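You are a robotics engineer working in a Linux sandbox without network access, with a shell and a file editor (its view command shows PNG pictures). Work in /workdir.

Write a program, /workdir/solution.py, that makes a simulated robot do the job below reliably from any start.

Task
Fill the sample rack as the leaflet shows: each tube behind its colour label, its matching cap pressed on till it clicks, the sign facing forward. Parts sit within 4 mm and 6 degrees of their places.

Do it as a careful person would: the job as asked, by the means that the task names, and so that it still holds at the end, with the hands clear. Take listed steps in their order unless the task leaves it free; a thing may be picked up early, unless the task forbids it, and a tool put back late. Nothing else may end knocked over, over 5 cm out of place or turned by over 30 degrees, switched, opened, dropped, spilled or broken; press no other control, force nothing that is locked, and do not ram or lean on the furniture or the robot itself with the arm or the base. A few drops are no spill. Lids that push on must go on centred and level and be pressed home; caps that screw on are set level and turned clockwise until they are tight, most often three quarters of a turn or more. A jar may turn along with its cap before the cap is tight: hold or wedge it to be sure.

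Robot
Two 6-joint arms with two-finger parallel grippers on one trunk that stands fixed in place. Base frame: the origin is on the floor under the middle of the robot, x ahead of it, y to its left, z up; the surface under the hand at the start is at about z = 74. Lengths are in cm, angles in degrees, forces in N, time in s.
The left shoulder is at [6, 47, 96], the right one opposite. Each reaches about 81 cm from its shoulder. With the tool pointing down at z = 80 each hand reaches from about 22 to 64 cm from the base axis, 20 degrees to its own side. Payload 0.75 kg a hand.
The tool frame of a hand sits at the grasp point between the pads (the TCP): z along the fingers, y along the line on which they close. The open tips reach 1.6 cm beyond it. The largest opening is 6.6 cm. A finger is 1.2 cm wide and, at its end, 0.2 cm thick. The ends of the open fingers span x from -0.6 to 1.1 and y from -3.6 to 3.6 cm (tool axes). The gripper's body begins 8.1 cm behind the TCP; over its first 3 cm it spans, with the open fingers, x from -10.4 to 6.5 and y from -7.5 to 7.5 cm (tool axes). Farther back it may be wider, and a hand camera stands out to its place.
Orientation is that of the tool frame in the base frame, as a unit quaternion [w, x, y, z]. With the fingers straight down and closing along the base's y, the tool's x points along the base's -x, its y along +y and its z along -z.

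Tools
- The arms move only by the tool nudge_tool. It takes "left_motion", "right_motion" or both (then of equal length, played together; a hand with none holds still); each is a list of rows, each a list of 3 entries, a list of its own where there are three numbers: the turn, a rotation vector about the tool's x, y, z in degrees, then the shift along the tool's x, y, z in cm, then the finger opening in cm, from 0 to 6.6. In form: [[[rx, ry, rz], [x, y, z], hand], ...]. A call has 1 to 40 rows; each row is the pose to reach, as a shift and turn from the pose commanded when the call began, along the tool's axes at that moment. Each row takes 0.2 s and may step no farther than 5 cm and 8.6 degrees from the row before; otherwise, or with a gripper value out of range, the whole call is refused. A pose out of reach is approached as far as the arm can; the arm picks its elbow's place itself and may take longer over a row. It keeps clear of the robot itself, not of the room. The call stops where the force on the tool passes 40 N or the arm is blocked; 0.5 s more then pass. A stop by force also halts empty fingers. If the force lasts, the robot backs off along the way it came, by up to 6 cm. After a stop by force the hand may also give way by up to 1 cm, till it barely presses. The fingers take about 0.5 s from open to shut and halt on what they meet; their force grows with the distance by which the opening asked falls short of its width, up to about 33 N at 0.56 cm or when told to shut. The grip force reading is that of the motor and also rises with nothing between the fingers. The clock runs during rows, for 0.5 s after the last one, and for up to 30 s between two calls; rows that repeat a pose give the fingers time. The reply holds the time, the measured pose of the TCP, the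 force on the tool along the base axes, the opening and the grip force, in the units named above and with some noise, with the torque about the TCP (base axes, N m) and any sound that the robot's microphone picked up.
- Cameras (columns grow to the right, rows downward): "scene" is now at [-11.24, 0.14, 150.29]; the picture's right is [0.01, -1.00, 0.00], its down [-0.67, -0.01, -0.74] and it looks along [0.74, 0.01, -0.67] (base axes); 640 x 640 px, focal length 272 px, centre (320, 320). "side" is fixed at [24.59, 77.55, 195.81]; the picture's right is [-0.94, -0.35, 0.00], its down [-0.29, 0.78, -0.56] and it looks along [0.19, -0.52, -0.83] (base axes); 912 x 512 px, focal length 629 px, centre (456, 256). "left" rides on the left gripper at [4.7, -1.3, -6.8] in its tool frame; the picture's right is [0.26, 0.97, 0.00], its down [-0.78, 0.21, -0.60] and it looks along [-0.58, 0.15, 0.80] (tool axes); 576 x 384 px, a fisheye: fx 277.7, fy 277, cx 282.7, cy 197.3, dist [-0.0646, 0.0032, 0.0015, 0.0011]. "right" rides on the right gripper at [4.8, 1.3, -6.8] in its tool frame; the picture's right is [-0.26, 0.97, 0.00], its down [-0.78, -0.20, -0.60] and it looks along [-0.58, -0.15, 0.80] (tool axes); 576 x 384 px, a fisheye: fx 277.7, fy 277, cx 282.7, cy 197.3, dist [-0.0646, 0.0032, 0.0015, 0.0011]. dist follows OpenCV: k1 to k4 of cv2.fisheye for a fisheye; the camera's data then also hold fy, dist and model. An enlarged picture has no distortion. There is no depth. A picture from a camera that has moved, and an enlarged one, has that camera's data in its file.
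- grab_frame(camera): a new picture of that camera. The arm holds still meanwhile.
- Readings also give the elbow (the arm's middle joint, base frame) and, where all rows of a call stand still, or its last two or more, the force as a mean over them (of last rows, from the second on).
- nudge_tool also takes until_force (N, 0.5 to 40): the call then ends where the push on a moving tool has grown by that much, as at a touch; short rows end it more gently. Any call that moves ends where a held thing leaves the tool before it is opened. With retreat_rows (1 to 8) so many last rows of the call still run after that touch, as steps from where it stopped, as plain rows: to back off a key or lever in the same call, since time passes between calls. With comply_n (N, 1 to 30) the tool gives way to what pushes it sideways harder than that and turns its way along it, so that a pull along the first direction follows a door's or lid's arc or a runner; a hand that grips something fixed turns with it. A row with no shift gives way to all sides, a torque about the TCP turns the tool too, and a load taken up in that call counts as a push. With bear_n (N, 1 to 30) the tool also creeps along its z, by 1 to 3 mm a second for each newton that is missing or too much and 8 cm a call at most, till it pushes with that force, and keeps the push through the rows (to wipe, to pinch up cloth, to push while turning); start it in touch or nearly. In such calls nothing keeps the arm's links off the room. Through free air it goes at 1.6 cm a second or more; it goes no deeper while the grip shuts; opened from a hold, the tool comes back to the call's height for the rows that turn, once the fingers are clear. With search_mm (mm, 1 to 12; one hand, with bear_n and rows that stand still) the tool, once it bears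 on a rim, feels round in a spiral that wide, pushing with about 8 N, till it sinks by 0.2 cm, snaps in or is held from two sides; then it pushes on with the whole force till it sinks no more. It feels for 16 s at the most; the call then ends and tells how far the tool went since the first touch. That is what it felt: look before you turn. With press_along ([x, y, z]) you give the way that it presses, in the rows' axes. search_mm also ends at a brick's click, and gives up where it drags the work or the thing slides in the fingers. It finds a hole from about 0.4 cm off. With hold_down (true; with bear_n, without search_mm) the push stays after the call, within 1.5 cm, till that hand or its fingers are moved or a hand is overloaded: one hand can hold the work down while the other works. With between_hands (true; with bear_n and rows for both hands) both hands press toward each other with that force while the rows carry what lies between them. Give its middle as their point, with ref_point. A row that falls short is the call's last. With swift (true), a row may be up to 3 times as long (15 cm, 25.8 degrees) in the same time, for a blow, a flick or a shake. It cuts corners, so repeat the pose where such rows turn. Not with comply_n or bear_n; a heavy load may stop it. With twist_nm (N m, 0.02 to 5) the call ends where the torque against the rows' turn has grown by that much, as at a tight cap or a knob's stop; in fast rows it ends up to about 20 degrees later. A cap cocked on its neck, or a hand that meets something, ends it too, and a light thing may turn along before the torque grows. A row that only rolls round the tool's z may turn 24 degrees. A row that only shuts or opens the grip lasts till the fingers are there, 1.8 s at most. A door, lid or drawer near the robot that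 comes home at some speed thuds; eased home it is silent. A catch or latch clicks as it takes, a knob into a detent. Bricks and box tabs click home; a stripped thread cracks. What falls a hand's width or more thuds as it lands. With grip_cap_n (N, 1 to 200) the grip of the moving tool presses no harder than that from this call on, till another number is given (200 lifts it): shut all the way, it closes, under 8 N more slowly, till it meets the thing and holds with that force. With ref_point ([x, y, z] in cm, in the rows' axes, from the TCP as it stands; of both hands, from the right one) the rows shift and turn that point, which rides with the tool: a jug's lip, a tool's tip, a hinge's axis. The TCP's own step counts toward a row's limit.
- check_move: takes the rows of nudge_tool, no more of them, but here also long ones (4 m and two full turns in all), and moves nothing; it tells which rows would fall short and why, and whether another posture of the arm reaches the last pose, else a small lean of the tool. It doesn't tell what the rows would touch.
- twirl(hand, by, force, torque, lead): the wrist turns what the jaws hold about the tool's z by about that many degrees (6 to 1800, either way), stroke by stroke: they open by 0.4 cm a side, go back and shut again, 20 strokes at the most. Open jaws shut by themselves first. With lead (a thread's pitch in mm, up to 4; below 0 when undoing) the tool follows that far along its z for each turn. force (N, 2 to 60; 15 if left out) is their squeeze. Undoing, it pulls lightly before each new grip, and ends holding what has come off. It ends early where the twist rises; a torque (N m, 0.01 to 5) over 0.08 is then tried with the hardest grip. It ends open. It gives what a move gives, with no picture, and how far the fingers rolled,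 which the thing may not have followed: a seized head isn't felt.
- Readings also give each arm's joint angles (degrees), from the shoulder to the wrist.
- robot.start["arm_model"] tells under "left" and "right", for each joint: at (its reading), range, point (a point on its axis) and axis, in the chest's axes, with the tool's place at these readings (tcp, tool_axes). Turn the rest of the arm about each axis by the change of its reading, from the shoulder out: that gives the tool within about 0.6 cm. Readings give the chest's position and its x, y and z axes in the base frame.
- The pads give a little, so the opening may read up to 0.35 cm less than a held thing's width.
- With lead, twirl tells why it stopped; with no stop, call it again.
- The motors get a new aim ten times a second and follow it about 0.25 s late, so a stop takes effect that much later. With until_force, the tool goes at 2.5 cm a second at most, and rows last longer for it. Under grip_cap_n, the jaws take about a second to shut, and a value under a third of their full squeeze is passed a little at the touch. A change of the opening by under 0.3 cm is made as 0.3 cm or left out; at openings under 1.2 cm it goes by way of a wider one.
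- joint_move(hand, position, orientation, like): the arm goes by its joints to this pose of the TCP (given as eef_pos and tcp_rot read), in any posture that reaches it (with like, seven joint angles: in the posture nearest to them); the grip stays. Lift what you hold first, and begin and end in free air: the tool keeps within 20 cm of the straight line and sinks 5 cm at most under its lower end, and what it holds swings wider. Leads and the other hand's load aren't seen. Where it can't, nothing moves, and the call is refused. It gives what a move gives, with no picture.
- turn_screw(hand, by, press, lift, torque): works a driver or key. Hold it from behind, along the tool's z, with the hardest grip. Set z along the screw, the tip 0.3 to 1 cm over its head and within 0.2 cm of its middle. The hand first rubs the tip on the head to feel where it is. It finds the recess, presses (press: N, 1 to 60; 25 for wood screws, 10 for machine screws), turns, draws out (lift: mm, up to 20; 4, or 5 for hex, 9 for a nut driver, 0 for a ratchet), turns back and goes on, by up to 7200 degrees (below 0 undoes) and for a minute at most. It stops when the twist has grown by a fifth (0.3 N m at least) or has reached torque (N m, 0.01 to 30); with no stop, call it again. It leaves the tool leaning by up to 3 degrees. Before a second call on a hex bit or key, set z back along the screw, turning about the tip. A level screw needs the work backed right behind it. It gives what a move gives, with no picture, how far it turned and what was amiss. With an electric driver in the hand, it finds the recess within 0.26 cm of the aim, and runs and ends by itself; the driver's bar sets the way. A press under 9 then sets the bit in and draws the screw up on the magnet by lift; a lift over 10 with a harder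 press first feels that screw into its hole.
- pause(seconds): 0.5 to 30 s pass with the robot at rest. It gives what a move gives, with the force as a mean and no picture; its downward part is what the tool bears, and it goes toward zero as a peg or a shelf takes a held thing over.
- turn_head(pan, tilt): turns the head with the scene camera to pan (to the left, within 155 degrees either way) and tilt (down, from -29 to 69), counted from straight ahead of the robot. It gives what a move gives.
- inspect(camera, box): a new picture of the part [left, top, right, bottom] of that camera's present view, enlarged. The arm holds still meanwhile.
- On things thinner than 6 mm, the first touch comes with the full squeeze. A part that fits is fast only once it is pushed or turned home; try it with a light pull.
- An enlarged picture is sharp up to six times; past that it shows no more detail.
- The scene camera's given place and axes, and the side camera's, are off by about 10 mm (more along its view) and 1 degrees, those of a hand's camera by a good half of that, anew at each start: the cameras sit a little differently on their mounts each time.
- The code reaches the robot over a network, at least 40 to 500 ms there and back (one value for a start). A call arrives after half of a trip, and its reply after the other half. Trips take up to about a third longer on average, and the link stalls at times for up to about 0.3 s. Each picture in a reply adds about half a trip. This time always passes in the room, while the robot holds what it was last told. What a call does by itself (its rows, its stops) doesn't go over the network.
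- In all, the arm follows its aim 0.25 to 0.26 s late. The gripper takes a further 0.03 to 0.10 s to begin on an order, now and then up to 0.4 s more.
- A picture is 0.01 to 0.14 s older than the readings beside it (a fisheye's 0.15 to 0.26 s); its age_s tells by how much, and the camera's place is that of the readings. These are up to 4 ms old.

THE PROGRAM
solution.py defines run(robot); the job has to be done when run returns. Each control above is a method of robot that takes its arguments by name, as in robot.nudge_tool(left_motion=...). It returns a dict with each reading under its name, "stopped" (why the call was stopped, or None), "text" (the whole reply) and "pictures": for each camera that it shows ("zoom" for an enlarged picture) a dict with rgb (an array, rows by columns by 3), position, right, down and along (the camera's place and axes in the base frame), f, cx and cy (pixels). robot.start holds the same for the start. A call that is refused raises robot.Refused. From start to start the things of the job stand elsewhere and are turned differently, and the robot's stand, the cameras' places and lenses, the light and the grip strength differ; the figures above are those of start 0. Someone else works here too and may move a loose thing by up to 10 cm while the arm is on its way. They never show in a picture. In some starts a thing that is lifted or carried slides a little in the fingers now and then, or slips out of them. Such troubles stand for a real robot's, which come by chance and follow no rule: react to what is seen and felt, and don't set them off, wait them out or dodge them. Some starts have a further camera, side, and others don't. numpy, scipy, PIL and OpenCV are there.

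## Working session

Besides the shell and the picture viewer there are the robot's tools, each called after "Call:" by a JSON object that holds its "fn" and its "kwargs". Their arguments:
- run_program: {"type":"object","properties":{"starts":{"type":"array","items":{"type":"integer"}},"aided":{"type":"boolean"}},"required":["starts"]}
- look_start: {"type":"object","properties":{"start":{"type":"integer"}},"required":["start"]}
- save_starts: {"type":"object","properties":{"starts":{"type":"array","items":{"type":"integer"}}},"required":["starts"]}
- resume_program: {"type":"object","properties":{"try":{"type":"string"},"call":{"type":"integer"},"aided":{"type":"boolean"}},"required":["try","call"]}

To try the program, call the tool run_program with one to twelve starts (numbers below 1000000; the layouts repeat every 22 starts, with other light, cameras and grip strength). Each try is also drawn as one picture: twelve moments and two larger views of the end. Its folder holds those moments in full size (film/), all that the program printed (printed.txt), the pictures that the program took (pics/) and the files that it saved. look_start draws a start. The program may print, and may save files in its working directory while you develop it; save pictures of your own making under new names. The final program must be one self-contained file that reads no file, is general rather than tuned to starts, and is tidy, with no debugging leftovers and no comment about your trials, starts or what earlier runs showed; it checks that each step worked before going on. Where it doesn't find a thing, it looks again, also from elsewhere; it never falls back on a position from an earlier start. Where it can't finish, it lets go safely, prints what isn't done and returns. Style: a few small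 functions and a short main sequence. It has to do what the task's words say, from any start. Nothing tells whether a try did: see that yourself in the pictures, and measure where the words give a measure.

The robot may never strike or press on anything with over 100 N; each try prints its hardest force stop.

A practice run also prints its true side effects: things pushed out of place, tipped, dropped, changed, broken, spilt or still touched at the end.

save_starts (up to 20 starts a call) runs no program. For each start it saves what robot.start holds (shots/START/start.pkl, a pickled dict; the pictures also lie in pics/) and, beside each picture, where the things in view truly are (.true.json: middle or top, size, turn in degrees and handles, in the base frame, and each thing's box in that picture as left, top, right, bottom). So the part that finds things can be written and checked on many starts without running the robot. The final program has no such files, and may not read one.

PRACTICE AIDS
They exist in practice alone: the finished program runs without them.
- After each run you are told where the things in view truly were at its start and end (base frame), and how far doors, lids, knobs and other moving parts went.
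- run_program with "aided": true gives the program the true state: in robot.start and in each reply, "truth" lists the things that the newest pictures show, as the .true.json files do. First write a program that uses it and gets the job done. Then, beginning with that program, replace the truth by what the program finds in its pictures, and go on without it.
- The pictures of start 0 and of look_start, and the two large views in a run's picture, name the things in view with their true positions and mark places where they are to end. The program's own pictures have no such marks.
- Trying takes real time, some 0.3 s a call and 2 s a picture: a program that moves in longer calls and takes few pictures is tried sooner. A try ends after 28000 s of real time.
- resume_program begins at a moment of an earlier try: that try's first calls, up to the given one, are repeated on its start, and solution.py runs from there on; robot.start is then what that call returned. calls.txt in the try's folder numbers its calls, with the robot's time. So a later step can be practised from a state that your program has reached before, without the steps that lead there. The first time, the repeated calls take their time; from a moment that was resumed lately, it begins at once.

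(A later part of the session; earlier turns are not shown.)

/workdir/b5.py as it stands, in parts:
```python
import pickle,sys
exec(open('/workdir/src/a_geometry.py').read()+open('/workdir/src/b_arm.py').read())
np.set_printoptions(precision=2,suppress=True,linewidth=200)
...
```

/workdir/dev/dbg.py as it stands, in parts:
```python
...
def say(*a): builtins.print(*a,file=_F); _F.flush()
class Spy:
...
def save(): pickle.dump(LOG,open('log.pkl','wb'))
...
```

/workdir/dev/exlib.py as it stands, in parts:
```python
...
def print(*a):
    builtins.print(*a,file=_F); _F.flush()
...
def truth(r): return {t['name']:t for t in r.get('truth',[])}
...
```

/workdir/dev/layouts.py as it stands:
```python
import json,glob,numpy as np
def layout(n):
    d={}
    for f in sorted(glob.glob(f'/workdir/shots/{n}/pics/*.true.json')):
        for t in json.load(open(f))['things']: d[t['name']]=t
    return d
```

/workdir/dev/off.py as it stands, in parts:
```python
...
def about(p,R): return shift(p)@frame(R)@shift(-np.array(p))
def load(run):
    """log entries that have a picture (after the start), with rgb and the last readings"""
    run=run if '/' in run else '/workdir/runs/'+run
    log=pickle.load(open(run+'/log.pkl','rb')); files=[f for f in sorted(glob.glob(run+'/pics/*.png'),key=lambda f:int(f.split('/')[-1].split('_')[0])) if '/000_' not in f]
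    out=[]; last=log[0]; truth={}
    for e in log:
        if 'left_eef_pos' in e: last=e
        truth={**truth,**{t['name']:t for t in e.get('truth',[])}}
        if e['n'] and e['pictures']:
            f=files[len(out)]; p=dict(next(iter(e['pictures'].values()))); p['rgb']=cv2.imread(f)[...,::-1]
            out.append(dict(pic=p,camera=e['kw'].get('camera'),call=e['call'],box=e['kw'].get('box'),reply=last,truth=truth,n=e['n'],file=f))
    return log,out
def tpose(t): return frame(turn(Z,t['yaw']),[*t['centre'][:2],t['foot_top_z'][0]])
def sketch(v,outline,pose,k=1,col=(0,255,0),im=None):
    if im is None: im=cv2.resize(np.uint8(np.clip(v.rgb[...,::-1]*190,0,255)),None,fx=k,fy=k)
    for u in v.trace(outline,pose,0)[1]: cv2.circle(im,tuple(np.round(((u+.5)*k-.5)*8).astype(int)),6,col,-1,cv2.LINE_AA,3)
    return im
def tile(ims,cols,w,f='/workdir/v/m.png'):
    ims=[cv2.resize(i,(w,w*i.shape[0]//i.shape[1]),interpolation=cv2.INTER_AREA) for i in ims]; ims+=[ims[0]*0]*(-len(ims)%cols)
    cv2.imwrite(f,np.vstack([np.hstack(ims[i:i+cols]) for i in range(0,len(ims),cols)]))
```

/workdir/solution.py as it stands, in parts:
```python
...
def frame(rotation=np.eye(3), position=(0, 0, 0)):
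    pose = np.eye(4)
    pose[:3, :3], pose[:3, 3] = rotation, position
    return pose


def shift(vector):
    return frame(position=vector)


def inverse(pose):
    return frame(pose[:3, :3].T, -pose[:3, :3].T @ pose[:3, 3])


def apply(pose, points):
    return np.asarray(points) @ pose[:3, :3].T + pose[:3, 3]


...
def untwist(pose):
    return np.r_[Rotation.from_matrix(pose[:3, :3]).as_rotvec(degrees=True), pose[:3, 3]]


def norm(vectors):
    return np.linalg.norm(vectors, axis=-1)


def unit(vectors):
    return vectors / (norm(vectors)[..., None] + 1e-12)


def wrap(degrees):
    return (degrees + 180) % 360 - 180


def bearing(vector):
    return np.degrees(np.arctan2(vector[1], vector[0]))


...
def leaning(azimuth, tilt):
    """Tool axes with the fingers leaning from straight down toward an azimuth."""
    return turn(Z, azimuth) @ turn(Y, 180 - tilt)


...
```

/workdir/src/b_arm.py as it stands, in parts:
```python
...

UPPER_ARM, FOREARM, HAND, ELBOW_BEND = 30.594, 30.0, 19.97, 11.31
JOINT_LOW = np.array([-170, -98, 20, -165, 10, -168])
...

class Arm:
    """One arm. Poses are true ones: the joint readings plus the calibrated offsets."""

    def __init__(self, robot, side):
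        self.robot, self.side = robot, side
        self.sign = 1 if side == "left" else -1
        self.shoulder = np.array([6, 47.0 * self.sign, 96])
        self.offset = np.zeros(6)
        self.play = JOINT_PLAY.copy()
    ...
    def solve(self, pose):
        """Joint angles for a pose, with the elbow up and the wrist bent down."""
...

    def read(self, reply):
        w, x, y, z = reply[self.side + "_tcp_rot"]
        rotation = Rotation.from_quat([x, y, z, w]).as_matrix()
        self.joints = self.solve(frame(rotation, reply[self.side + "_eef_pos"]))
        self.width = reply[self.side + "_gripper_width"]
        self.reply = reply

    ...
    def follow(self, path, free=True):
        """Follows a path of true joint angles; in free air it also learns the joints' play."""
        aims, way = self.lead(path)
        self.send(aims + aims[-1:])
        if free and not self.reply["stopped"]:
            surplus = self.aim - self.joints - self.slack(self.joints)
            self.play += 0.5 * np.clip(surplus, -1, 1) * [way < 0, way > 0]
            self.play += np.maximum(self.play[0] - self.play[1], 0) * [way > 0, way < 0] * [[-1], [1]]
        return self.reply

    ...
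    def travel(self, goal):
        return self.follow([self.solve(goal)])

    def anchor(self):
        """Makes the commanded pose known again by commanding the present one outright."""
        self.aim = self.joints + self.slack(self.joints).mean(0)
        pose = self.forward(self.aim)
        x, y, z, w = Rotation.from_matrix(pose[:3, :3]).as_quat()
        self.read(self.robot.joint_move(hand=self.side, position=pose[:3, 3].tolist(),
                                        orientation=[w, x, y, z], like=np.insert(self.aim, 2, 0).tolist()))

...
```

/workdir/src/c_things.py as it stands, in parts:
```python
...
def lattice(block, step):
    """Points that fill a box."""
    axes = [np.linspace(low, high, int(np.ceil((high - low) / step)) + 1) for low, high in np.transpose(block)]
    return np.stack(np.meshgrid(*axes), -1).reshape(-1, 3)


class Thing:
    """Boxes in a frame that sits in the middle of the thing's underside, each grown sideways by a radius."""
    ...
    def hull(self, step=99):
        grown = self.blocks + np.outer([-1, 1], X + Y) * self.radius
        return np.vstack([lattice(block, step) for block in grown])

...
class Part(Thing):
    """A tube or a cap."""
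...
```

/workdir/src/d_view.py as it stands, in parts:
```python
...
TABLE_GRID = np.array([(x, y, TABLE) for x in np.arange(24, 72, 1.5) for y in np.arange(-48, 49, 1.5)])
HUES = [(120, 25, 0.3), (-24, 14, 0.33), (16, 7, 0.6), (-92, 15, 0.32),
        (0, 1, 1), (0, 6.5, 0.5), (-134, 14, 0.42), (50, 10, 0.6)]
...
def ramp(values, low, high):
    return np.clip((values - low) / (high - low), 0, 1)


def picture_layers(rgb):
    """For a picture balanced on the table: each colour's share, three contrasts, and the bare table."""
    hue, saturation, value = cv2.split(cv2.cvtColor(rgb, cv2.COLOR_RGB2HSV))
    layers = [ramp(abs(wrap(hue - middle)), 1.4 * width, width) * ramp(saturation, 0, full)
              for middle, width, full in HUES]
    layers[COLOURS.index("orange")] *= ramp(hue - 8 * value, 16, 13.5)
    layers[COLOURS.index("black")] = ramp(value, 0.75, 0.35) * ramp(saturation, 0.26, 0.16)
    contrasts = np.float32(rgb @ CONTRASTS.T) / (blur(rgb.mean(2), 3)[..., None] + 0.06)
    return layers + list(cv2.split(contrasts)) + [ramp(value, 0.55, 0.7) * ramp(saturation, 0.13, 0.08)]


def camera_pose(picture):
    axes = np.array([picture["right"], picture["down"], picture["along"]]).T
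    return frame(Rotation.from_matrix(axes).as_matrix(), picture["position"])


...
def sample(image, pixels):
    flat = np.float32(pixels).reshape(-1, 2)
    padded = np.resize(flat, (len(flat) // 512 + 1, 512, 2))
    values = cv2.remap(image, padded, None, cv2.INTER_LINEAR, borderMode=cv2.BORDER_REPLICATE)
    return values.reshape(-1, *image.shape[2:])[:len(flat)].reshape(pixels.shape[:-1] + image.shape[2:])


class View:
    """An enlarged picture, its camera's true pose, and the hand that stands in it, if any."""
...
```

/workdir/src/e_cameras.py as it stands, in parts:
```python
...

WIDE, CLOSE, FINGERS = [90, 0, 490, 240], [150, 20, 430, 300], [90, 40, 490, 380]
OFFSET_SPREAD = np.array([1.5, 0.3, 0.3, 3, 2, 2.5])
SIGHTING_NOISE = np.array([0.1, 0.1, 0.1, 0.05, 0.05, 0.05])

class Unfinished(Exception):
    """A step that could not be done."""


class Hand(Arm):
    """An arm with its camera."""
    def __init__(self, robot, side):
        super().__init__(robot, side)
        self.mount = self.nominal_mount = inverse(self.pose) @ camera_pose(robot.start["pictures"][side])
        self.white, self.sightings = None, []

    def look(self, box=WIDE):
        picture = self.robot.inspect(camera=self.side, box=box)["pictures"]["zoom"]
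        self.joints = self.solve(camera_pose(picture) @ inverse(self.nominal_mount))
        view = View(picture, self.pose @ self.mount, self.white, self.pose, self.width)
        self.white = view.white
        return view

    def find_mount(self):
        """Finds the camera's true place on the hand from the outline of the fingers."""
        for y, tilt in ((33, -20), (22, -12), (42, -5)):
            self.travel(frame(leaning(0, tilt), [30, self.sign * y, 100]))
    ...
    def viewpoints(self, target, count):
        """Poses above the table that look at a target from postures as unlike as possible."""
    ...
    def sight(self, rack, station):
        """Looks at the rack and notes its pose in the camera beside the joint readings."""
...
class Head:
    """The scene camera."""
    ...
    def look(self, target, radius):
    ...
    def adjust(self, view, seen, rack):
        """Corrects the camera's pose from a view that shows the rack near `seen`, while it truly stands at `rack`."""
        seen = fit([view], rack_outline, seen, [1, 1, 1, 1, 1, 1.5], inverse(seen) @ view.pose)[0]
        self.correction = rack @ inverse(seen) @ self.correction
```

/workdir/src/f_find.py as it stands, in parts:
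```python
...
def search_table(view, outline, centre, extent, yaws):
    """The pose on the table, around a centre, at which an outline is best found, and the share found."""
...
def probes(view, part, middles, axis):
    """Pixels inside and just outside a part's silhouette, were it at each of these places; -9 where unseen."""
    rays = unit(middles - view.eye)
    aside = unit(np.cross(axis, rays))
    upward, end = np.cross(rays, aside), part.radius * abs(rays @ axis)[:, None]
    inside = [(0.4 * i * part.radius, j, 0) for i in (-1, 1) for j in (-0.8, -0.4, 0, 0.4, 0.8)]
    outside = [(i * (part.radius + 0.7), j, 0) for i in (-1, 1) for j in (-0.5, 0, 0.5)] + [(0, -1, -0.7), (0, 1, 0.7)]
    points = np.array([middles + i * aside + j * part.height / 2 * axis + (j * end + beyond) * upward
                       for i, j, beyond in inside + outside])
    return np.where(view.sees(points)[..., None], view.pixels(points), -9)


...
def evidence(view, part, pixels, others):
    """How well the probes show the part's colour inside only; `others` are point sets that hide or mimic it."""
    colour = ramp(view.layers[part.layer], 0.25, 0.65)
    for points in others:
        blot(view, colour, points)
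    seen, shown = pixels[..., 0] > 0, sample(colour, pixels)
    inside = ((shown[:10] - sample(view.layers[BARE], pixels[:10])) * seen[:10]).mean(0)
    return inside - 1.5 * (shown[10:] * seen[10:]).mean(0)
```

View /workdir/v/m.png

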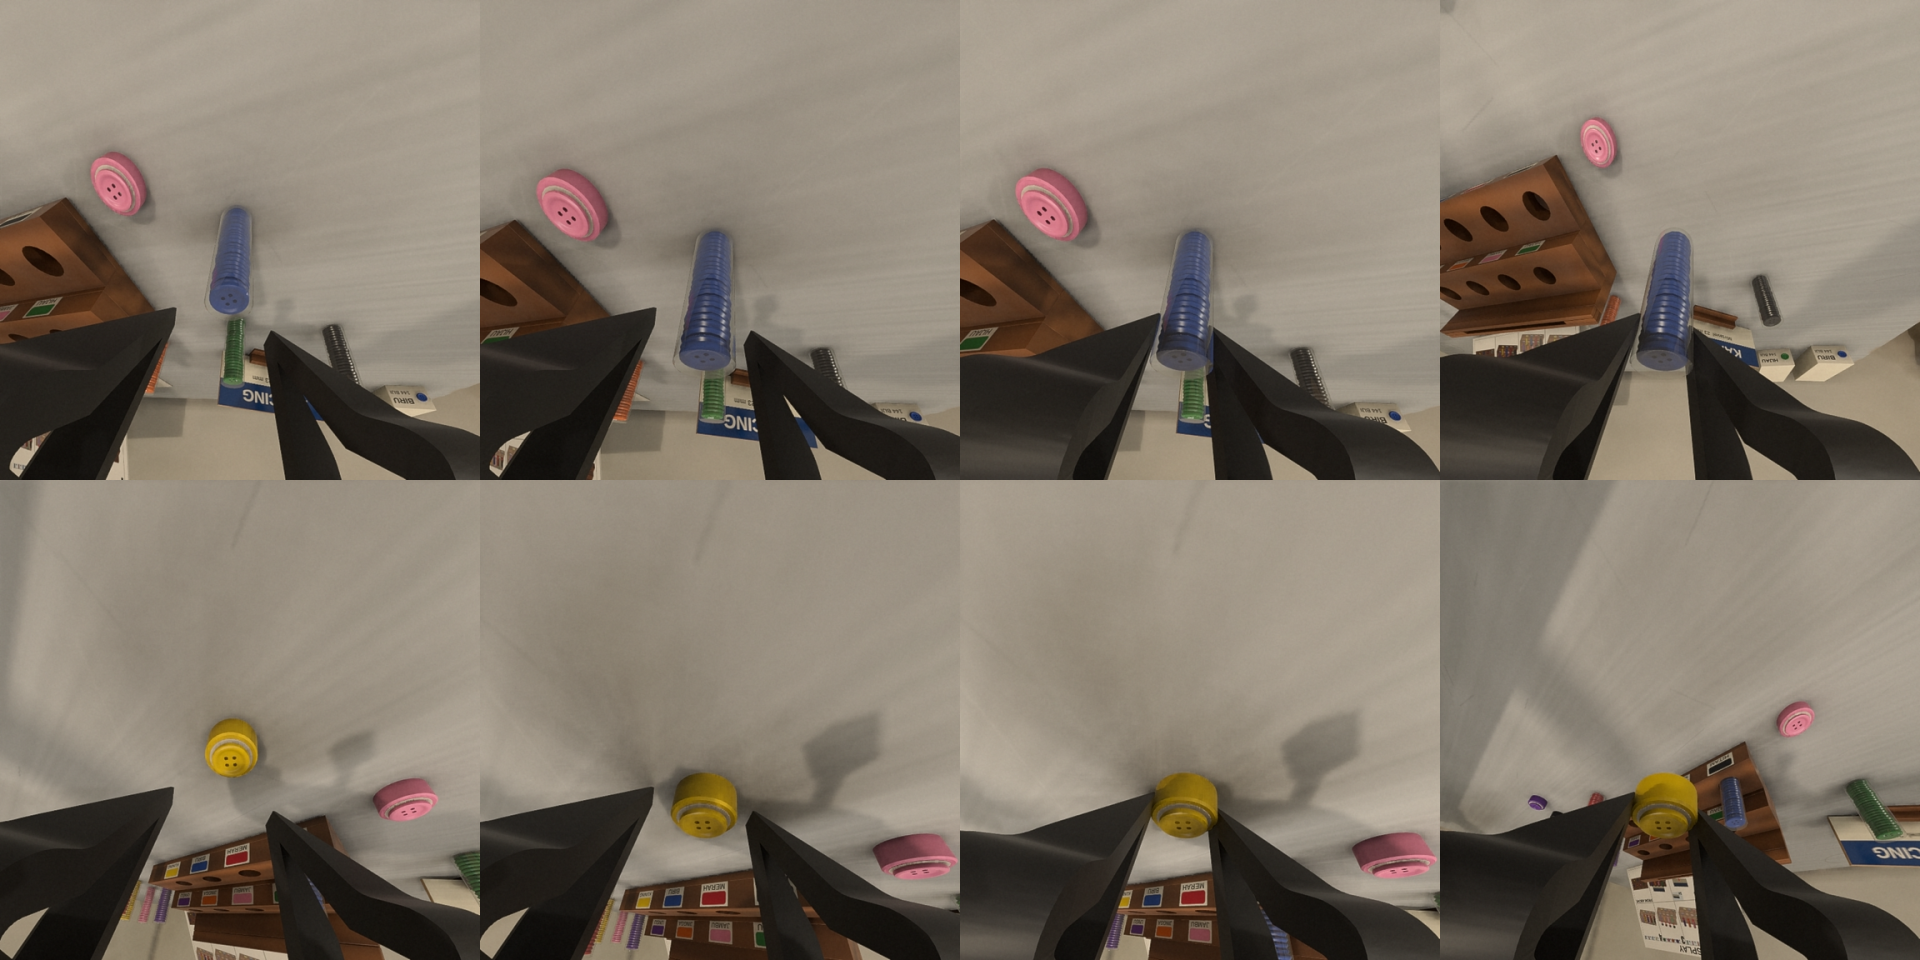

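```bash
cd /workdir && python - <<'E'
s=open('src/b_arm.py').read()
s=s.replace('''    def read(self, reply):''','''    def drawn_in(self, pose):
        """A pose shifted toward the shoulder as far as needed to be in reach."""
        wrist = pose[:3, 3] - HAND * pose[:3, 2] - self.shoulder
        excess = norm(wrist[:2]) - np.sqrt(max(LONGEST ** 2 - wrist[2] ** 2, 0))
        return shift(-max(excess, 0) * unit(wrist * (X + Y))) @ pose

    def read(self, reply):''')
s=s.replace('''UPPER_ARM, FOREARM, HAND, ELBOW_BEND = 30.594, 30.0, 19.97, 11.31''','''UPPER_ARM, FOREARM, HAND, ELBOW_BEND, LONGEST = 30.594, 30.0, 19.97, 11.31, 60.0''')
s=s.replace('''class Arm:''','''class Mishap(Exception):
    """A step went wrong."""


class Arm:''')
s=s.replace('''        if free and not self.reply["stopped"]:
            surplus''','''        if free and self.reply["stopped"]:
            raise Mishap(f"the {self.side} arm {self.reply['stopped']}")
        if free:
            surplus''')
open('src/b_arm.py','w').write(s)

s=open('src/e_cameras.py').read()
s=s.replace('''class Unfinished(Exception):
    """A step that could not be done."""


''','').replace('Unfinished','Mishap')
s=s.replace('''WIDE, CLOSE, FINGERS = [90, 0, 490, 240], [150, 20, 430, 300], [90, 40, 490, 380]''','''WIDE, CLOSE, FINGERS = [90, 0, 490, 240], [150, 20, 430, 300], [90, 40, 490, 380]
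HAND_BLOCKS = [[(-10.4, -7.5, -11), (6.5, 7.5, -8.1)], [(-4.5, -4.5, -24), (4.5, 4.5, -13)]]''')
s=s.replace('''        self.white, self.sightings = None, []
''','''        self.white, self.sightings = None, []
        self.load, self.hold = None, None
        camera = self.mount[:3, 3] + np.outer([-1.7, 1.7], X + Y + Z)
        self.body = np.vstack([lattice(block, 2.2) for block in HAND_BLOCKS + [camera]])

    def points(self, opening):
        """The hand's bulk in the tool frame."""
        depths = np.arange(0, 9.1, 0.75)
        finger = np.array([(x, opening / 2 + y, 1.5 - s) for s in depths for y in (0, 0.2 + 0.44 * s)
                           for x in np.linspace(-0.08 - 0.36 * s, 0.89 + 0.21 * s, 3)])
        return np.vstack([self.body, finger, finger * [1, -1, 1]])
''')
open('src/e_cameras.py','w').write(s)
E
cat > src/g_bench.py <<'E'


# ---------------------------------------------------------------- the bench

SPOTS = np.array([(x, y, TABLE) for x in np.arange(20, 78, 0.7) for y in np.arange(-62, 62.1, 0.7)])
LOOKOUTS = [(36, 36), (36, 14), (52, 32), (28, 50), (44, 4)]


class Bench:
    """The robot, what it knows of the things on the table, and its ways of looking again."""

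    def __init__(self, robot):
        self.hands, self.head = [Hand(robot, "left"), Hand(robot, "right")], Head(robot)
        self.rack = Thing("rack", RACK_BLOCKS)
        self.sign = Thing("sign", [[(-10, -0.25, 0), (10, 0.25, 9.5)]])
        self.foot = Thing("sign's foot", [[(-5, -2, -0.5), (5, 2, 1.5)]])
        self.tubes, self.caps = ([Part(colour, kind) for colour in COLOURS] for kind in SHAPES)
        self.stations, self.views = [], []

    def things(self, *without):
        """The things whose place is known and that no hand holds."""
        absent = [*without, *(hand.load for hand in self.hands)]
        return [thing for thing in [self.rack, self.sign, self.foot, *self.tubes, *self.caps]
                if thing.pose is not None and thing not in absent]

    def loose(self, parts):
        return [part for part in parts if not part.done and all(part is not hand.load for hand in self.hands)]

    def set_rack(self, pose):
        for part in self.tubes + self.caps:
            if part.done:
                part.pose = pose @ inverse(self.rack.pose) @ part.pose
        self.rack.pose = pose

    def raised(self, hand, pose):
        """A pose lifted till the hand and its load clear everything on the table."""
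        points = hand.points(hand.opening)
        if hand.load:
            points = np.vstack([points, apply(hand.hold, hand.load.hull())])
        top = max([TABLE + 12] + [apply(thing.pose, thing.hull())[:, 2].max() for thing in self.things()])
        return hand.drawn_in(shift(max(top + 2.5 - apply(pose, points)[:, 2].min(), 0) * Z) @ pose)

    def rise(self, hand):
        above = self.raised(hand, hand.pose)
        if above[2, 3] > hand.pose[2, 3] + 0.5:
            heights = np.linspace(0, above[2, 3] - hand.pose[2, 3], 7)[1:]
            hand.follow([hand.solve(hand.drawn_in(shift(height * Z) @ hand.pose)) for height in heights])

    def go_above(self, hand, pose):
        self.rise(hand)
        hand.travel(self.raised(hand, pose))

    def park(self, *hands):
        for hand in hands or self.hands:
            home = frame(leaning(0, 0), [28, 47 * hand.sign, 106])
            if norm(hand.pose[:3, 3] - home[:3, 3]) > 3:
                self.go_above(hand, home)

    def overviews(self):
        """Views of the table from the head, then from more and more places of the hands."""
        self.park()
        for y in (0, 32, -32):
            yield self.head.look(np.array([47, y, 77]), 34)
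        for (x, y), hand in itertools.product(LOOKOUTS, self.hands):
            place = np.array([x, hand.sign * y, 102])
            self.go_above(hand, frame(leaning(bearing(place - hand.shoulder), 20), place))
            view = hand.look(FINGERS)
            self.park()
            yield view

    def find_rack(self, view):
        pose, support = (None, 0) if self.rack.pose is None else fit([view], rack_outline, self.rack.pose, ON_TABLE)[:2]
        if support < 0.5:
            pose, support = search_table(view, rack_outline, np.array([48, 0, TABLE]), (22, 24), range(0, 360, 8))
        if support > 0.45:
            self.set_rack(pose)
        return support > 0.45

    def find_sign(self, view):
        pose, support = (None, 0) if self.sign.pose is None else fit([view], sign_outline, self.sign.pose, ON_TABLE)[:2]
        if support < 0.5:
            centre = np.array([62, 28, TABLE + 0.5])
            pose, support = search_table(view, sign_outline, centre, (22, 30), range(-170, -9, 8))
        if support > 0.5:
            self.sign.pose = self.foot.pose = pose
        return support > 0.5

    def find_parts(self, views):
        """Places every loose part where these views show it, or where it was if they can't tell."""
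        for parts in filter(None, (self.loose(self.tubes), self.loose(self.caps))):
            pixels = [probes(view, parts[0], SPOTS + parts[0].height / 2 * Z, Z) for view in views]
            for part in parts:
                alike = [apply(thing.pose, thing.hull()) for thing in self.things(part)
                         if not isinstance(thing, Part) or thing is self.tubes[part.layer]]
                score = sum(evidence(view, part, spots, alike) for view, spots in zip(views, pixels))
                if part.pose is not None:
                    score += 0.5 * np.exp(-(norm(SPOTS - part.pose[:3, 3]) / 1.5) ** 2)
                part.pose = shift(SPOTS[score.argmax()]) if score.max() > 0.4 else None
                part.score = score.max()

    def survey(self):
        """Looks till the rack, the sign and all loose parts are found."""
        self.views, rack, sign = [], False, False
        for view in self.overviews():
            self.views.append(view)
            rack = rack or self.find_rack(view)
            sign = sign or len(self.views) > 1 and self.find_sign(view)
            if rack and sign and len(self.views) > 2:
                self.find_parts(self.views[1:])
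                if all(part.pose is not None for part in self.tubes + self.caps):
                    return
        missing = [part.name for part in self.tubes + self.caps if part.pose is None]
        raise Mishap("could not find the " + ("rack" if not rack else "sign" if not sign else ", ".join(missing)))

    def calibrate(self, count):
        """Sets the arms' joint offsets and the head camera's pose from views of the rack where it stands."""
        if not any(self.find_rack(view) for view in self.overviews()):
            raise Mishap("could not find the rack")
        rack, station = self.rack.pose, len(self.stations)
        self.stations.append(rack)
        for hand in self.hands:
            for pose in hand.viewpoints(rack[:3, 3] + 5 * Z, count):
                self.go_above(hand, pose)
                hand.sight(rack, station)
            self.park()
        self.stations = calibrate(self.hands, self.stations)
        self.head.adjust(self.head.look(rack[:3, 3] + 5 * Z, 24), rack, self.stations[-1])
        self.set_rack(self.stations[-1])
E
cat > dev/e12.py <<'E'
def errs(bench,robot):
    T=robot.truth; o=[]
    for p in bench.tubes+bench.caps:
        c,k=p.name.split(); t=T.get(f'{c} button tube' if k=='tube' else f'{c} tube cap')
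        o.append(f"{c[:3]}{k[0]}:"+('None' if p.pose is None else f"{p.score:.1f}"+(f"/{norm(p.pose[:2,3]-t['centre'][:2]):.1f}" if t else '')))
    say(' '.join(o))
    for n,th in (('sample rack',bench.rack),('header sign',bench.sign)):
        t=T[n]; say('  ',n,th.pose[:2,3]-t['centre'][:2],round(wrap(bearing(th.pose[:3,0])-t['yaw']),1))
def run(robot):
    robot=Spy(robot)
    try:
        bench=Bench(robot)
        for hand in bench.hands: hand.anchor()
        bench.park()
        for hand in bench.hands: hand.find_mount()
        bench.calibrate(8)
        say([len(h.sightings) for h in bench.hands],[h.offset for h in bench.hands],untwist(bench.head.correction))
        bench.survey(); say(len(bench.views),robot.last.get('time_s')); errs(bench,robot)
    except Exception: say(traceback.format_exc())
    save()
E
cat > mk.sh <<'E'
#!/bin/sh
cd /workdir; cat src/*.py dev/dbg.py "$@" > solution.py; python -m py_compile solution.py
E
chmod +x mk.sh; ./mk.sh dev/e12.py; cat > p4.py <<'E'
exec(open('dev/off.py').read())
exec(open('dev/e12.py').read()); say=print
for run in sorted(glob.glob('runs/019_*')):
    log,P=load(run); truth=P[-1]['truth']; K=tpose(truth['sample rack'])
    b=Bench.__new__(Bench); b.hands=[]
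    b.rack = Thing("rack", RACK_BLOCKS); b.sign = Thing("sign", [[(-10, -0.25, 0), (10, 0.25, 9.5)]]); b.foot = Thing("sign's foot", [[(-5, -2, -0.5), (5, 2, 1.5)]])
    b.tubes, b.caps = ([Part(colour, kind) for colour in COLOURS] for kind in SHAPES)
    v=View(P[3]['pic'],camera_pose(P[3]['pic'])); print(run,b.find_rack(v)); T=b.rack.pose
    seen=fit([v],rack_outline,T,[1,1,1,1,1,1.5],inverse(T)@v.pose)[0]; fix=K@inverse(seen); b.rack.pose=K
    V=[View(P[i]['pic'],fix@camera_pose(P[i]['pic']),v.white) for i in (1,2)]
    b.find_sign(V[0]); t=time.time(); b.find_parts(V); print(round(time.time()-t,1),end=' '); errs(b,types.SimpleNamespace(truth=truth))
E
python p4.py
```

```text
runs/019_start0 True
0.2 gret:0.9/0.4 pint:0.9/0.4 orat:0.5/0.6 purt:1.0/0.3 blat:1.0/0.4 redt:1.0/0.4 blut:1.0/0.2 yelt:0.9/0.6 grec:0.6/1.3 pinc:0.7/0.3 orac:0.6 purc:0.7 blac:0.6/0.3 redc:0.7/0.2 bluc:0.7/0.7 yelc:None
   sample rack [0. 0.] 0.0
   header sign [ 0.29 -0.05] -0.7
runs/019_start1 True
0.2 gret:0.6/0.3 pint:1.0/0.6 orat:1.0/0.4 purt:0.9/0.4 blat:0.8/0.5 redt:1.0/0.4 blut:1.0/0.3 yelt:1.0/0.1 grec:0.7/0.2 pinc:0.6/1.3 orac:None purc:1.0 blac:0.6/37.7 redc:0.7/0.6 bluc:0.7/0.6 yelc:0.7/0.5
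   sample rack [0. 0.] 0.0
   header sign [-0.28 -0.06] -0.5
runs/019_start10 True
0.2 gret:1.0/0.2 pint:1.0/0.0 orat:0.5/1.0 purt:1.0/0.3 blat:1.0/0.3 redt:1.0/0.5 blut:1.0/0.1 yelt:1.0/0.5 grec:0.6/1.3 pinc:0.9/0.2 orac:0.6 purc:0.9 blac:0.6/0.3 redc:0.8/0.2 bluc:0.7/0.7 yelc:0.7/0.5
   sample rack [0. 0.] 0.0
   header sign [ 0.24 -0.  ] -1.2
runs/019_start13 True
0.2 gret:0.6/0.1 pint:1.0/0.1 orat:1.0/0.1 purt:1.0/0.2 blat:1.0/0.6 redt:1.0/0.1 blut:1.0/0.1 yelt:1.0/0.2 grec:0.7/0.6 pinc:0.7/0.6 orac:0.6 purc:0.7 blac:0.6/0.0 redc:0.7/0.5 bluc:0.7/0.1 yelc:0.7/0.6
   sample rack [0. 0.] 0.0
   header sign [-0.15  0.08] -0.2
runs/019_start16 True
0.1 gret:0.9/0.4 pint:1.0/0.6 orat:1.0/0.1 purt:0.9/0.5 blat:0.9/0.4 redt:1.0/0.0 blut:0.9/0.1 yelt:1.0/0.4 grec:0.7/0.4 pinc:0.8/0.2 orac:0.6 purc:0.7 blac:0.6/1.0 redc:0.8/0.2 bluc:0.7/0.4 yelc:0.8/0.4
   sample rack [0. 0.] 0.0
   header sign [-0.18 -0.18] -1.0
runs/019_start17 True
0.1 gret:1.0/0.1 pint:1.0/0.3 orat:1.0/0.2 purt:1.0/0.1 blat:1.0/0.5 redt:1.0/0.3 blut:0.8/0.4 yelt:1.0/0.8 grec:0.7/0.3 pinc:0.8/0.4 orac:0.7 purc:0.6 blac:0.7/0.4 redc:0.6/0.2 bluc:0.9/0.3 yelc:0.8/0.4
   sample rack [0. 0.] 0.0
   header sign [0.22 0.21] 0.3
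runs/019_start20 True
0.2 gret:1.0/0.4 pint:1.0/0.4 orat:1.0/0.3 purt:1.0/0.4 blat:0.9/0.8 redt:0.9/0.6 blut:1.0/0.1 yelt:1.0/0.4 grec:0.7/0.2 pinc:1.0/0.2 orac:0.6 purc:0.6 blac:0.8/0.4 redc:0.6/0.4 bluc:0.6/0.6 yelc:0.9/0.4
   sample rack [0. 0.] 0.0
   header sign [-0.06 -0.06] -0.2
runs/019_start4 True
0.2 gret:1.0/0.1 pint:1.0/0.0 orat:0.8/0.2 purt:0.9/0.4 blat:0.9/0.2 redt:1.0/0.2 blut:1.0/0.4 yelt:1.0/0.2 grec:1.8/0.3 pinc:0.7/0.1 orac:0.7 purc:0.7 blac:0.5/0.9 redc:0.7/0.4 bluc:0.6/0.2 yelc:None
   sample rack [0. 0.] 0.0
   header sign [-0.03  0.03] -0.3
runs/019_start5 True
0.2 gret:1.0/0.5 pint:1.0/0.4 orat:1.0/0.2 purt:1.0/0.5 blat:1.0/0.3 redt:1.0/0.5 blut:0.8/0.4 yelt:1.0/0.5 grec:0.6/0.6 pinc:0.9/0.1 orac:0.7 purc:0.7 blac:0.6/0.5 redc:0.9/0.1 bluc:0.9/0.8 yelc:1.5/0.2
   sample rack [0. 0.] 0.0
   header sign [0.14 0.02] 0.5
runs/019_start9 True
0.2 gret:1.0/0.3 pint:1.0/0.3 orat:0.6/0.1 purt:1.0/0.4 blat:1.0/0.5 redt:0.8/0.2 blut:1.0/0.5 yelt:1.0/0.6 grec:0.6/0.2 pinc:0.8/0.3 orac:0.7 purc:0.6 blac:0.6/0.3 redc:0.8/0.5 bluc:0.8/0.2 yelc:0.7/0.4
   sample rack [0. 0.] 0.0
   header sign [0.32 0.16] -0.4
```

```bash
cd /workdir && python - <<'E'
s=open('src/f_find.py').read()
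s=s.replace('''    colour = ramp(view.layers[part.layer], 0.25, 0.65)
''','''    colour = cv2.morphologyEx(ramp(view.layers[part.layer], 0.25, 0.65), cv2.MORPH_CLOSE, np.ones((5, 5)))
''')
s=s.replace('''    inside = ((shown[:10] - sample(view.layers[BARE], pixels[:10])) * seen[:10]).mean(0)''','''    inside = ((shown[:10] - sample(view.layers[BARE] * (1 - colour), pixels[:10])) * seen[:10]).mean(0)''')
open('src/f_find.py','w').write(s)
E
cat >> p4.py <<'E'
    if run[-6:] in('start1','start0','start4'):
        im=None
        for p in b.tubes+b.caps:
            if p.pose is not None: im=sketch(V[0],p.outline,p.pose,1.5,im=im)
        IM.append(im[150:750,:])
tile(IM[:3],2,900)
E
sed -i 's/^exec(open(.dev.e12.py.).read()); say=print/&; IM=[]/' p4.py; python p4.py | grep -v "sample rack\|header"
```

```text
runs/019_start0 True
0.2 gret:0.9/0.4 pint:0.9/0.4 orat:0.5/0.6 purt:1.0/0.3 blat:1.0/0.4 redt:1.0/0.4 blut:1.0/0.2 yelt:0.9/0.6 grec:0.7/0.6 pinc:0.8/0.3 orac:0.7 purc:0.7 blac:0.6/0.4 redc:0.7/0.2 bluc:0.7/0.7 yelc:None
runs/019_start1 True
0.2 gret:0.6/0.3 pint:1.0/0.6 orat:1.0/0.4 purt:0.9/0.4 blat:0.8/0.6 redt:1.0/0.4 blut:1.0/0.3 yelt:1.0/0.1 grec:0.8/0.2 pinc:0.7/0.6 orac:None purc:1.0 blac:0.7/37.1 redc:0.7/0.6 bluc:0.8/0.1 yelc:0.8/0.5
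runs/019_start10 True
0.2 gret:1.0/0.2 pint:1.0/0.0 orat:0.5/1.0 purt:1.0/0.3 blat:1.0/0.4 redt:1.0/0.5 blut:1.0/0.1 yelt:1.0/0.5 grec:0.7/0.7 pinc:1.0/0.2 orac:0.7 purc:0.9 blac:0.6/1.0 redc:0.8/0.2 bluc:0.8/0.7 yelc:0.8/0.5
runs/019_start13 True
0.2 gret:0.6/0.1 pint:1.0/0.1 orat:1.0/0.1 purt:1.0/0.2 blat:1.0/0.1 redt:1.0/0.1 blut:1.0/0.1 yelt:1.0/0.2 grec:0.7/0.6 pinc:0.8/0.6 orac:0.7 purc:0.9 blac:0.6/0.0 redc:0.8/0.5 bluc:0.7/0.1 yelc:0.7/0.6
runs/019_start16 True
0.1 gret:0.9/0.4 pint:1.0/0.6 orat:1.0/0.1 purt:1.0/0.5 blat:0.9/0.4 redt:1.0/0.0 blut:0.9/0.1 yelt:1.0/0.4 grec:0.8/0.4 pinc:0.8/0.2 orac:0.8 purc:0.7 blac:0.9/0.3 redc:0.9/0.2 bluc:0.8/0.4 yelc:0.8/0.4
runs/019_start17 True
0.2 gret:1.0/0.1 pint:1.0/0.3 orat:1.0/0.2 purt:1.0/0.1 blat:1.0/0.5 redt:1.0/0.3 blut:0.8/0.4 yelt:1.0/0.8 grec:0.8/0.3 pinc:0.8/0.4 orac:0.8 purc:0.6 blac:0.9/0.4 redc:0.7/0.2 bluc:0.9/0.3 yelc:0.8/0.4
runs/019_start20 True
0.2 gret:1.0/0.4 pint:1.0/0.4 orat:1.0/0.3 purt:1.0/0.4 blat:1.0/0.2 redt:0.9/0.6 blut:1.0/0.1 yelt:1.0/0.4 grec:0.8/0.2 pinc:1.0/0.2 orac:0.6 purc:0.8 blac:0.8/0.4 redc:0.6/0.4 bluc:0.7/0.4 yelc:0.9/0.4
runs/019_start4 True
0.2 gret:1.0/0.1 pint:1.0/0.0 orat:0.8/0.2 purt:0.9/0.4 blat:0.9/0.8 redt:1.0/0.2 blut:1.0/0.4 yelt:1.0/0.2 grec:1.8/0.3 pinc:0.7/0.1 orac:0.7 purc:0.8 blac:0.7/0.3 redc:0.8/0.4 bluc:0.8/0.2 yelc:None
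runs/019_start5 True
0.2 gret:1.0/0.5 pint:1.0/0.4 orat:1.0/0.2 purt:1.0/0.5 blat:1.0/0.3 redt:1.0/0.2 blut:0.8/0.4 yelt:1.0/0.5 grec:0.7/0.6 pinc:0.9/0.1 orac:0.7 purc:0.7 blac:0.9/0.5 redc:0.9/0.1 bluc:1.0/0.8 yelc:1.5/0.2
runs/019_start9 True
0.2 gret:1.0/0.3 pint:1.0/0.3 orat:0.6/0.1 purt:1.0/0.4 blat:1.0/0.5 redt:0.8/0.2 blut:1.0/0.5 yelt:1.0/0.6 grec:0.6/0.2 pinc:0.8/0.3 orac:0.7 purc:0.7 blac:0.6/0.4 redc:0.9/0.5 bluc:0.8/0.2 yelc:0.7/0.4
```

View /workdir/v/m.png

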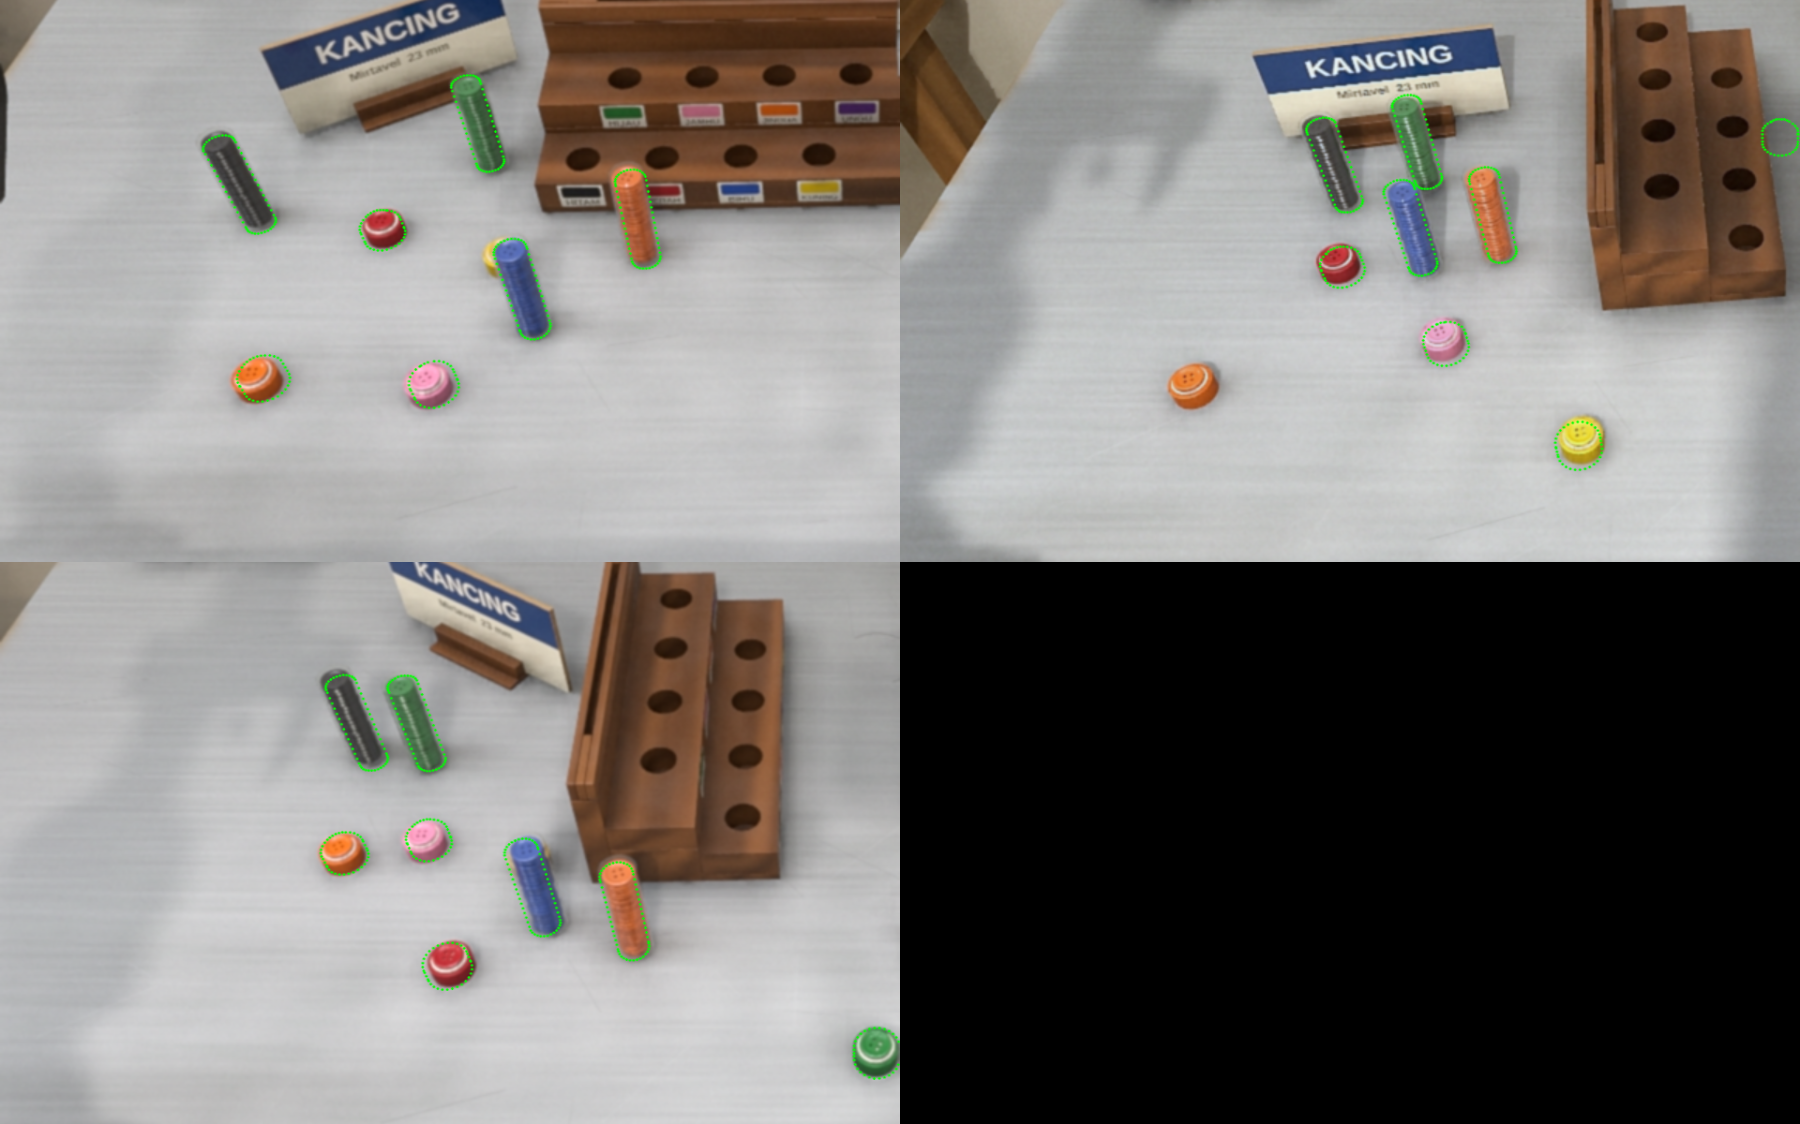

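```bash
cd /workdir && cat > p5.py <<'E'
exec(open('dev/off.py').read())
log,P=load('019_start1')
V=[View(P[i]['pic'],camera_pose(P[i]['pic'])) for i in (1,2)]
print(V[0].white)
hsv=cv2.cvtColor(V[0].rgb,cv2.COLOR_RGB2HSV)
c=(int(((1193-900)*960/900)/1.5),int((386*960/900+150)/1.5))
print(hsv[c[1]-14:c[1]+16:3,c[0]].T); print(V[0].layers[2][c[1]-14:c[1]+16:3,c[0]])
ims=[np.uint8(np.clip(V[1].rgb[...,::-1]*190,0,255)),np.uint8(np.dstack([V[1].layers[4]]*3)*255),np.uint8(np.dstack([V[0].layers[2]]*3)*255)]
tile(ims,3,640)
E
python p5.py
```

```text
[210.16 192.62 166.95]
[[24.13 26.41 24.11 25.16 26.08 24.66 22.01 23.58 22.93 22.48]
 [ 0.69  0.64  0.76  0.82  0.76  0.54  0.26  0.59  0.86  0.85]
 [ 1.09  1.2   1.04  1.11  1.19  1.11  1.13  1.11  0.91  0.88]]
[0.15 0.   0.05 0.   0.   0.04 0.43 0.42 0.15 0.23]
```

View /workdir/v/m.png

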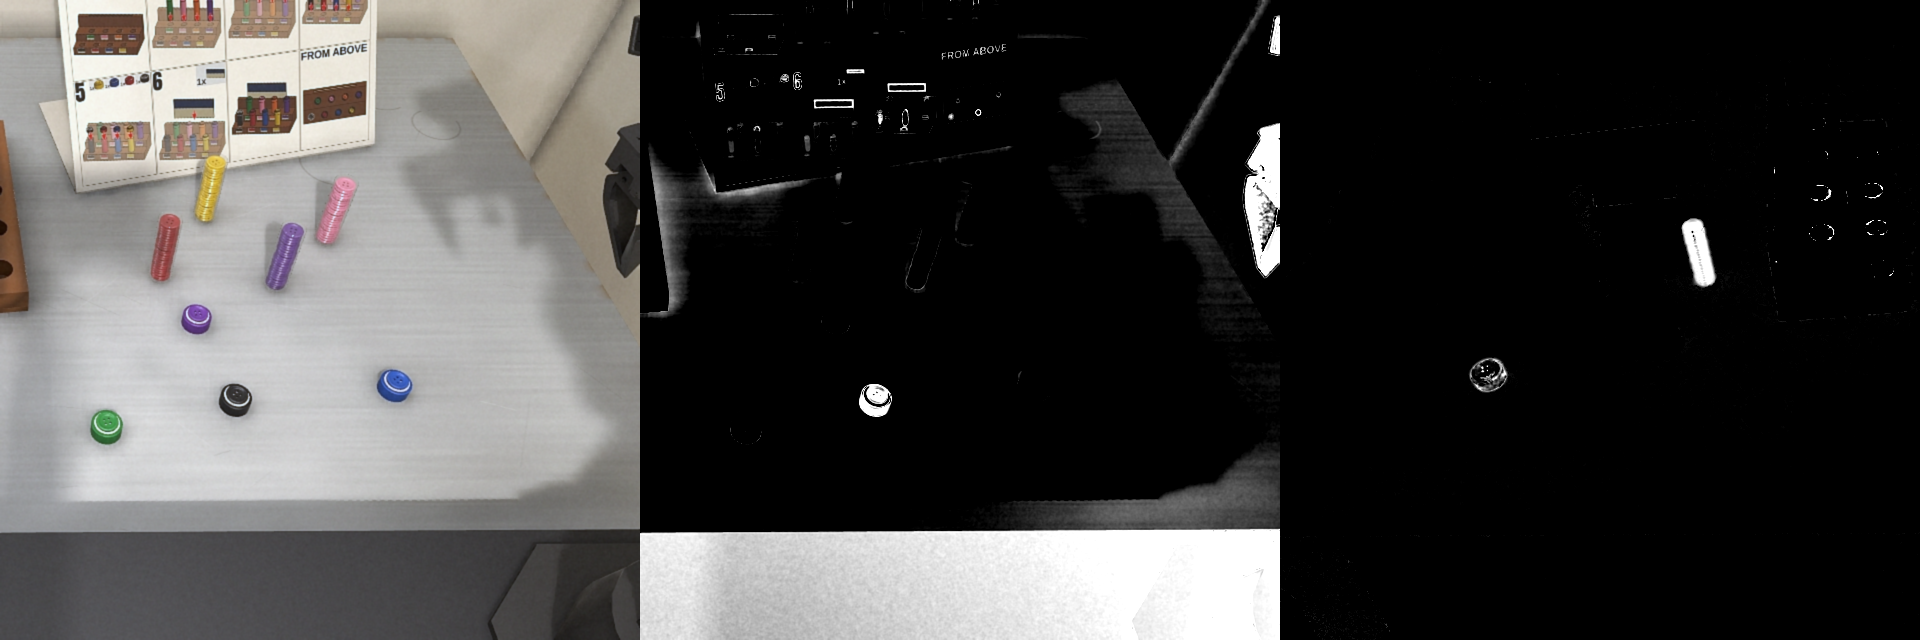

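```bash
cd /workdir && cat >> dev/dbg.py <<'E'
_view_init=View.__init__
def _logged_init(self,picture,pose,white=None,hand=None,opening=0):
    _view_init(self,picture,pose,white,hand,opening); self.n=LOG[-1]['n']; LOG[-1]['view']=(pose,self.white,hand,opening)
View.__init__=_logged_init
E
python - <<'E'
s=open('/workdir/dev/off.py').read()
s=s.replace("n=e['n'],file=f))","n=e['n'],file=f,view=e.get('view'),note=e.get('note')))")
s=s.replace("p['rgb']=cv2.imread(f)[...,::-1]","p['rgb']=cv2.imread(f)[...,::-1] if rgb else None").replace("def load(run):","def load(run,rgb=True):")
s+='''def V(p):
    if p['pic']['rgb'] is None: p['pic']['rgb']=cv2.imread(p['file'])[...,::-1]
    return View(p['pic'],*p['view'])
'''
open('/workdir/dev/off.py','w').write(s)
s=open('/workdir/dev/e12.py').read()
s=s.replace("errs(bench,robot)\n    except","errs(bench,robot)\n        vs=list(itertools.islice(bench.overviews(),9)); bench.find_parts(vs[1:]); errs(bench,robot); LOG[0]['found']={t.name:t.pose for t in bench.things()}\n    except")
open('/workdir/dev/e12.py','w').write(s)
s=open('/workdir/src/d_view.py').read()
s=s.replace('(16, 7, 0.6)','(19, 8, 0.6)').replace('ramp(hue - 8 * value, 16, 13.5)','ramp(hue - 8 * value, 20, 16)').replace('ramp(value, 0.75, 0.35) * ramp','ramp(value, 0.65, 0.2) * ramp')
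open('/workdir/src/d_view.py','w').write(s)
s=open('/workdir/src/f_find.py').read()
s=s.replace('(-0.8, -0.4, 0, 0.4, 0.8)','(-0.7, -0.35, 0, 0.35, 0.7)')
open('/workdir/src/f_find.py','w').write(s)
E
./mk.sh dev/e12.py
```

```text
(no output)
```

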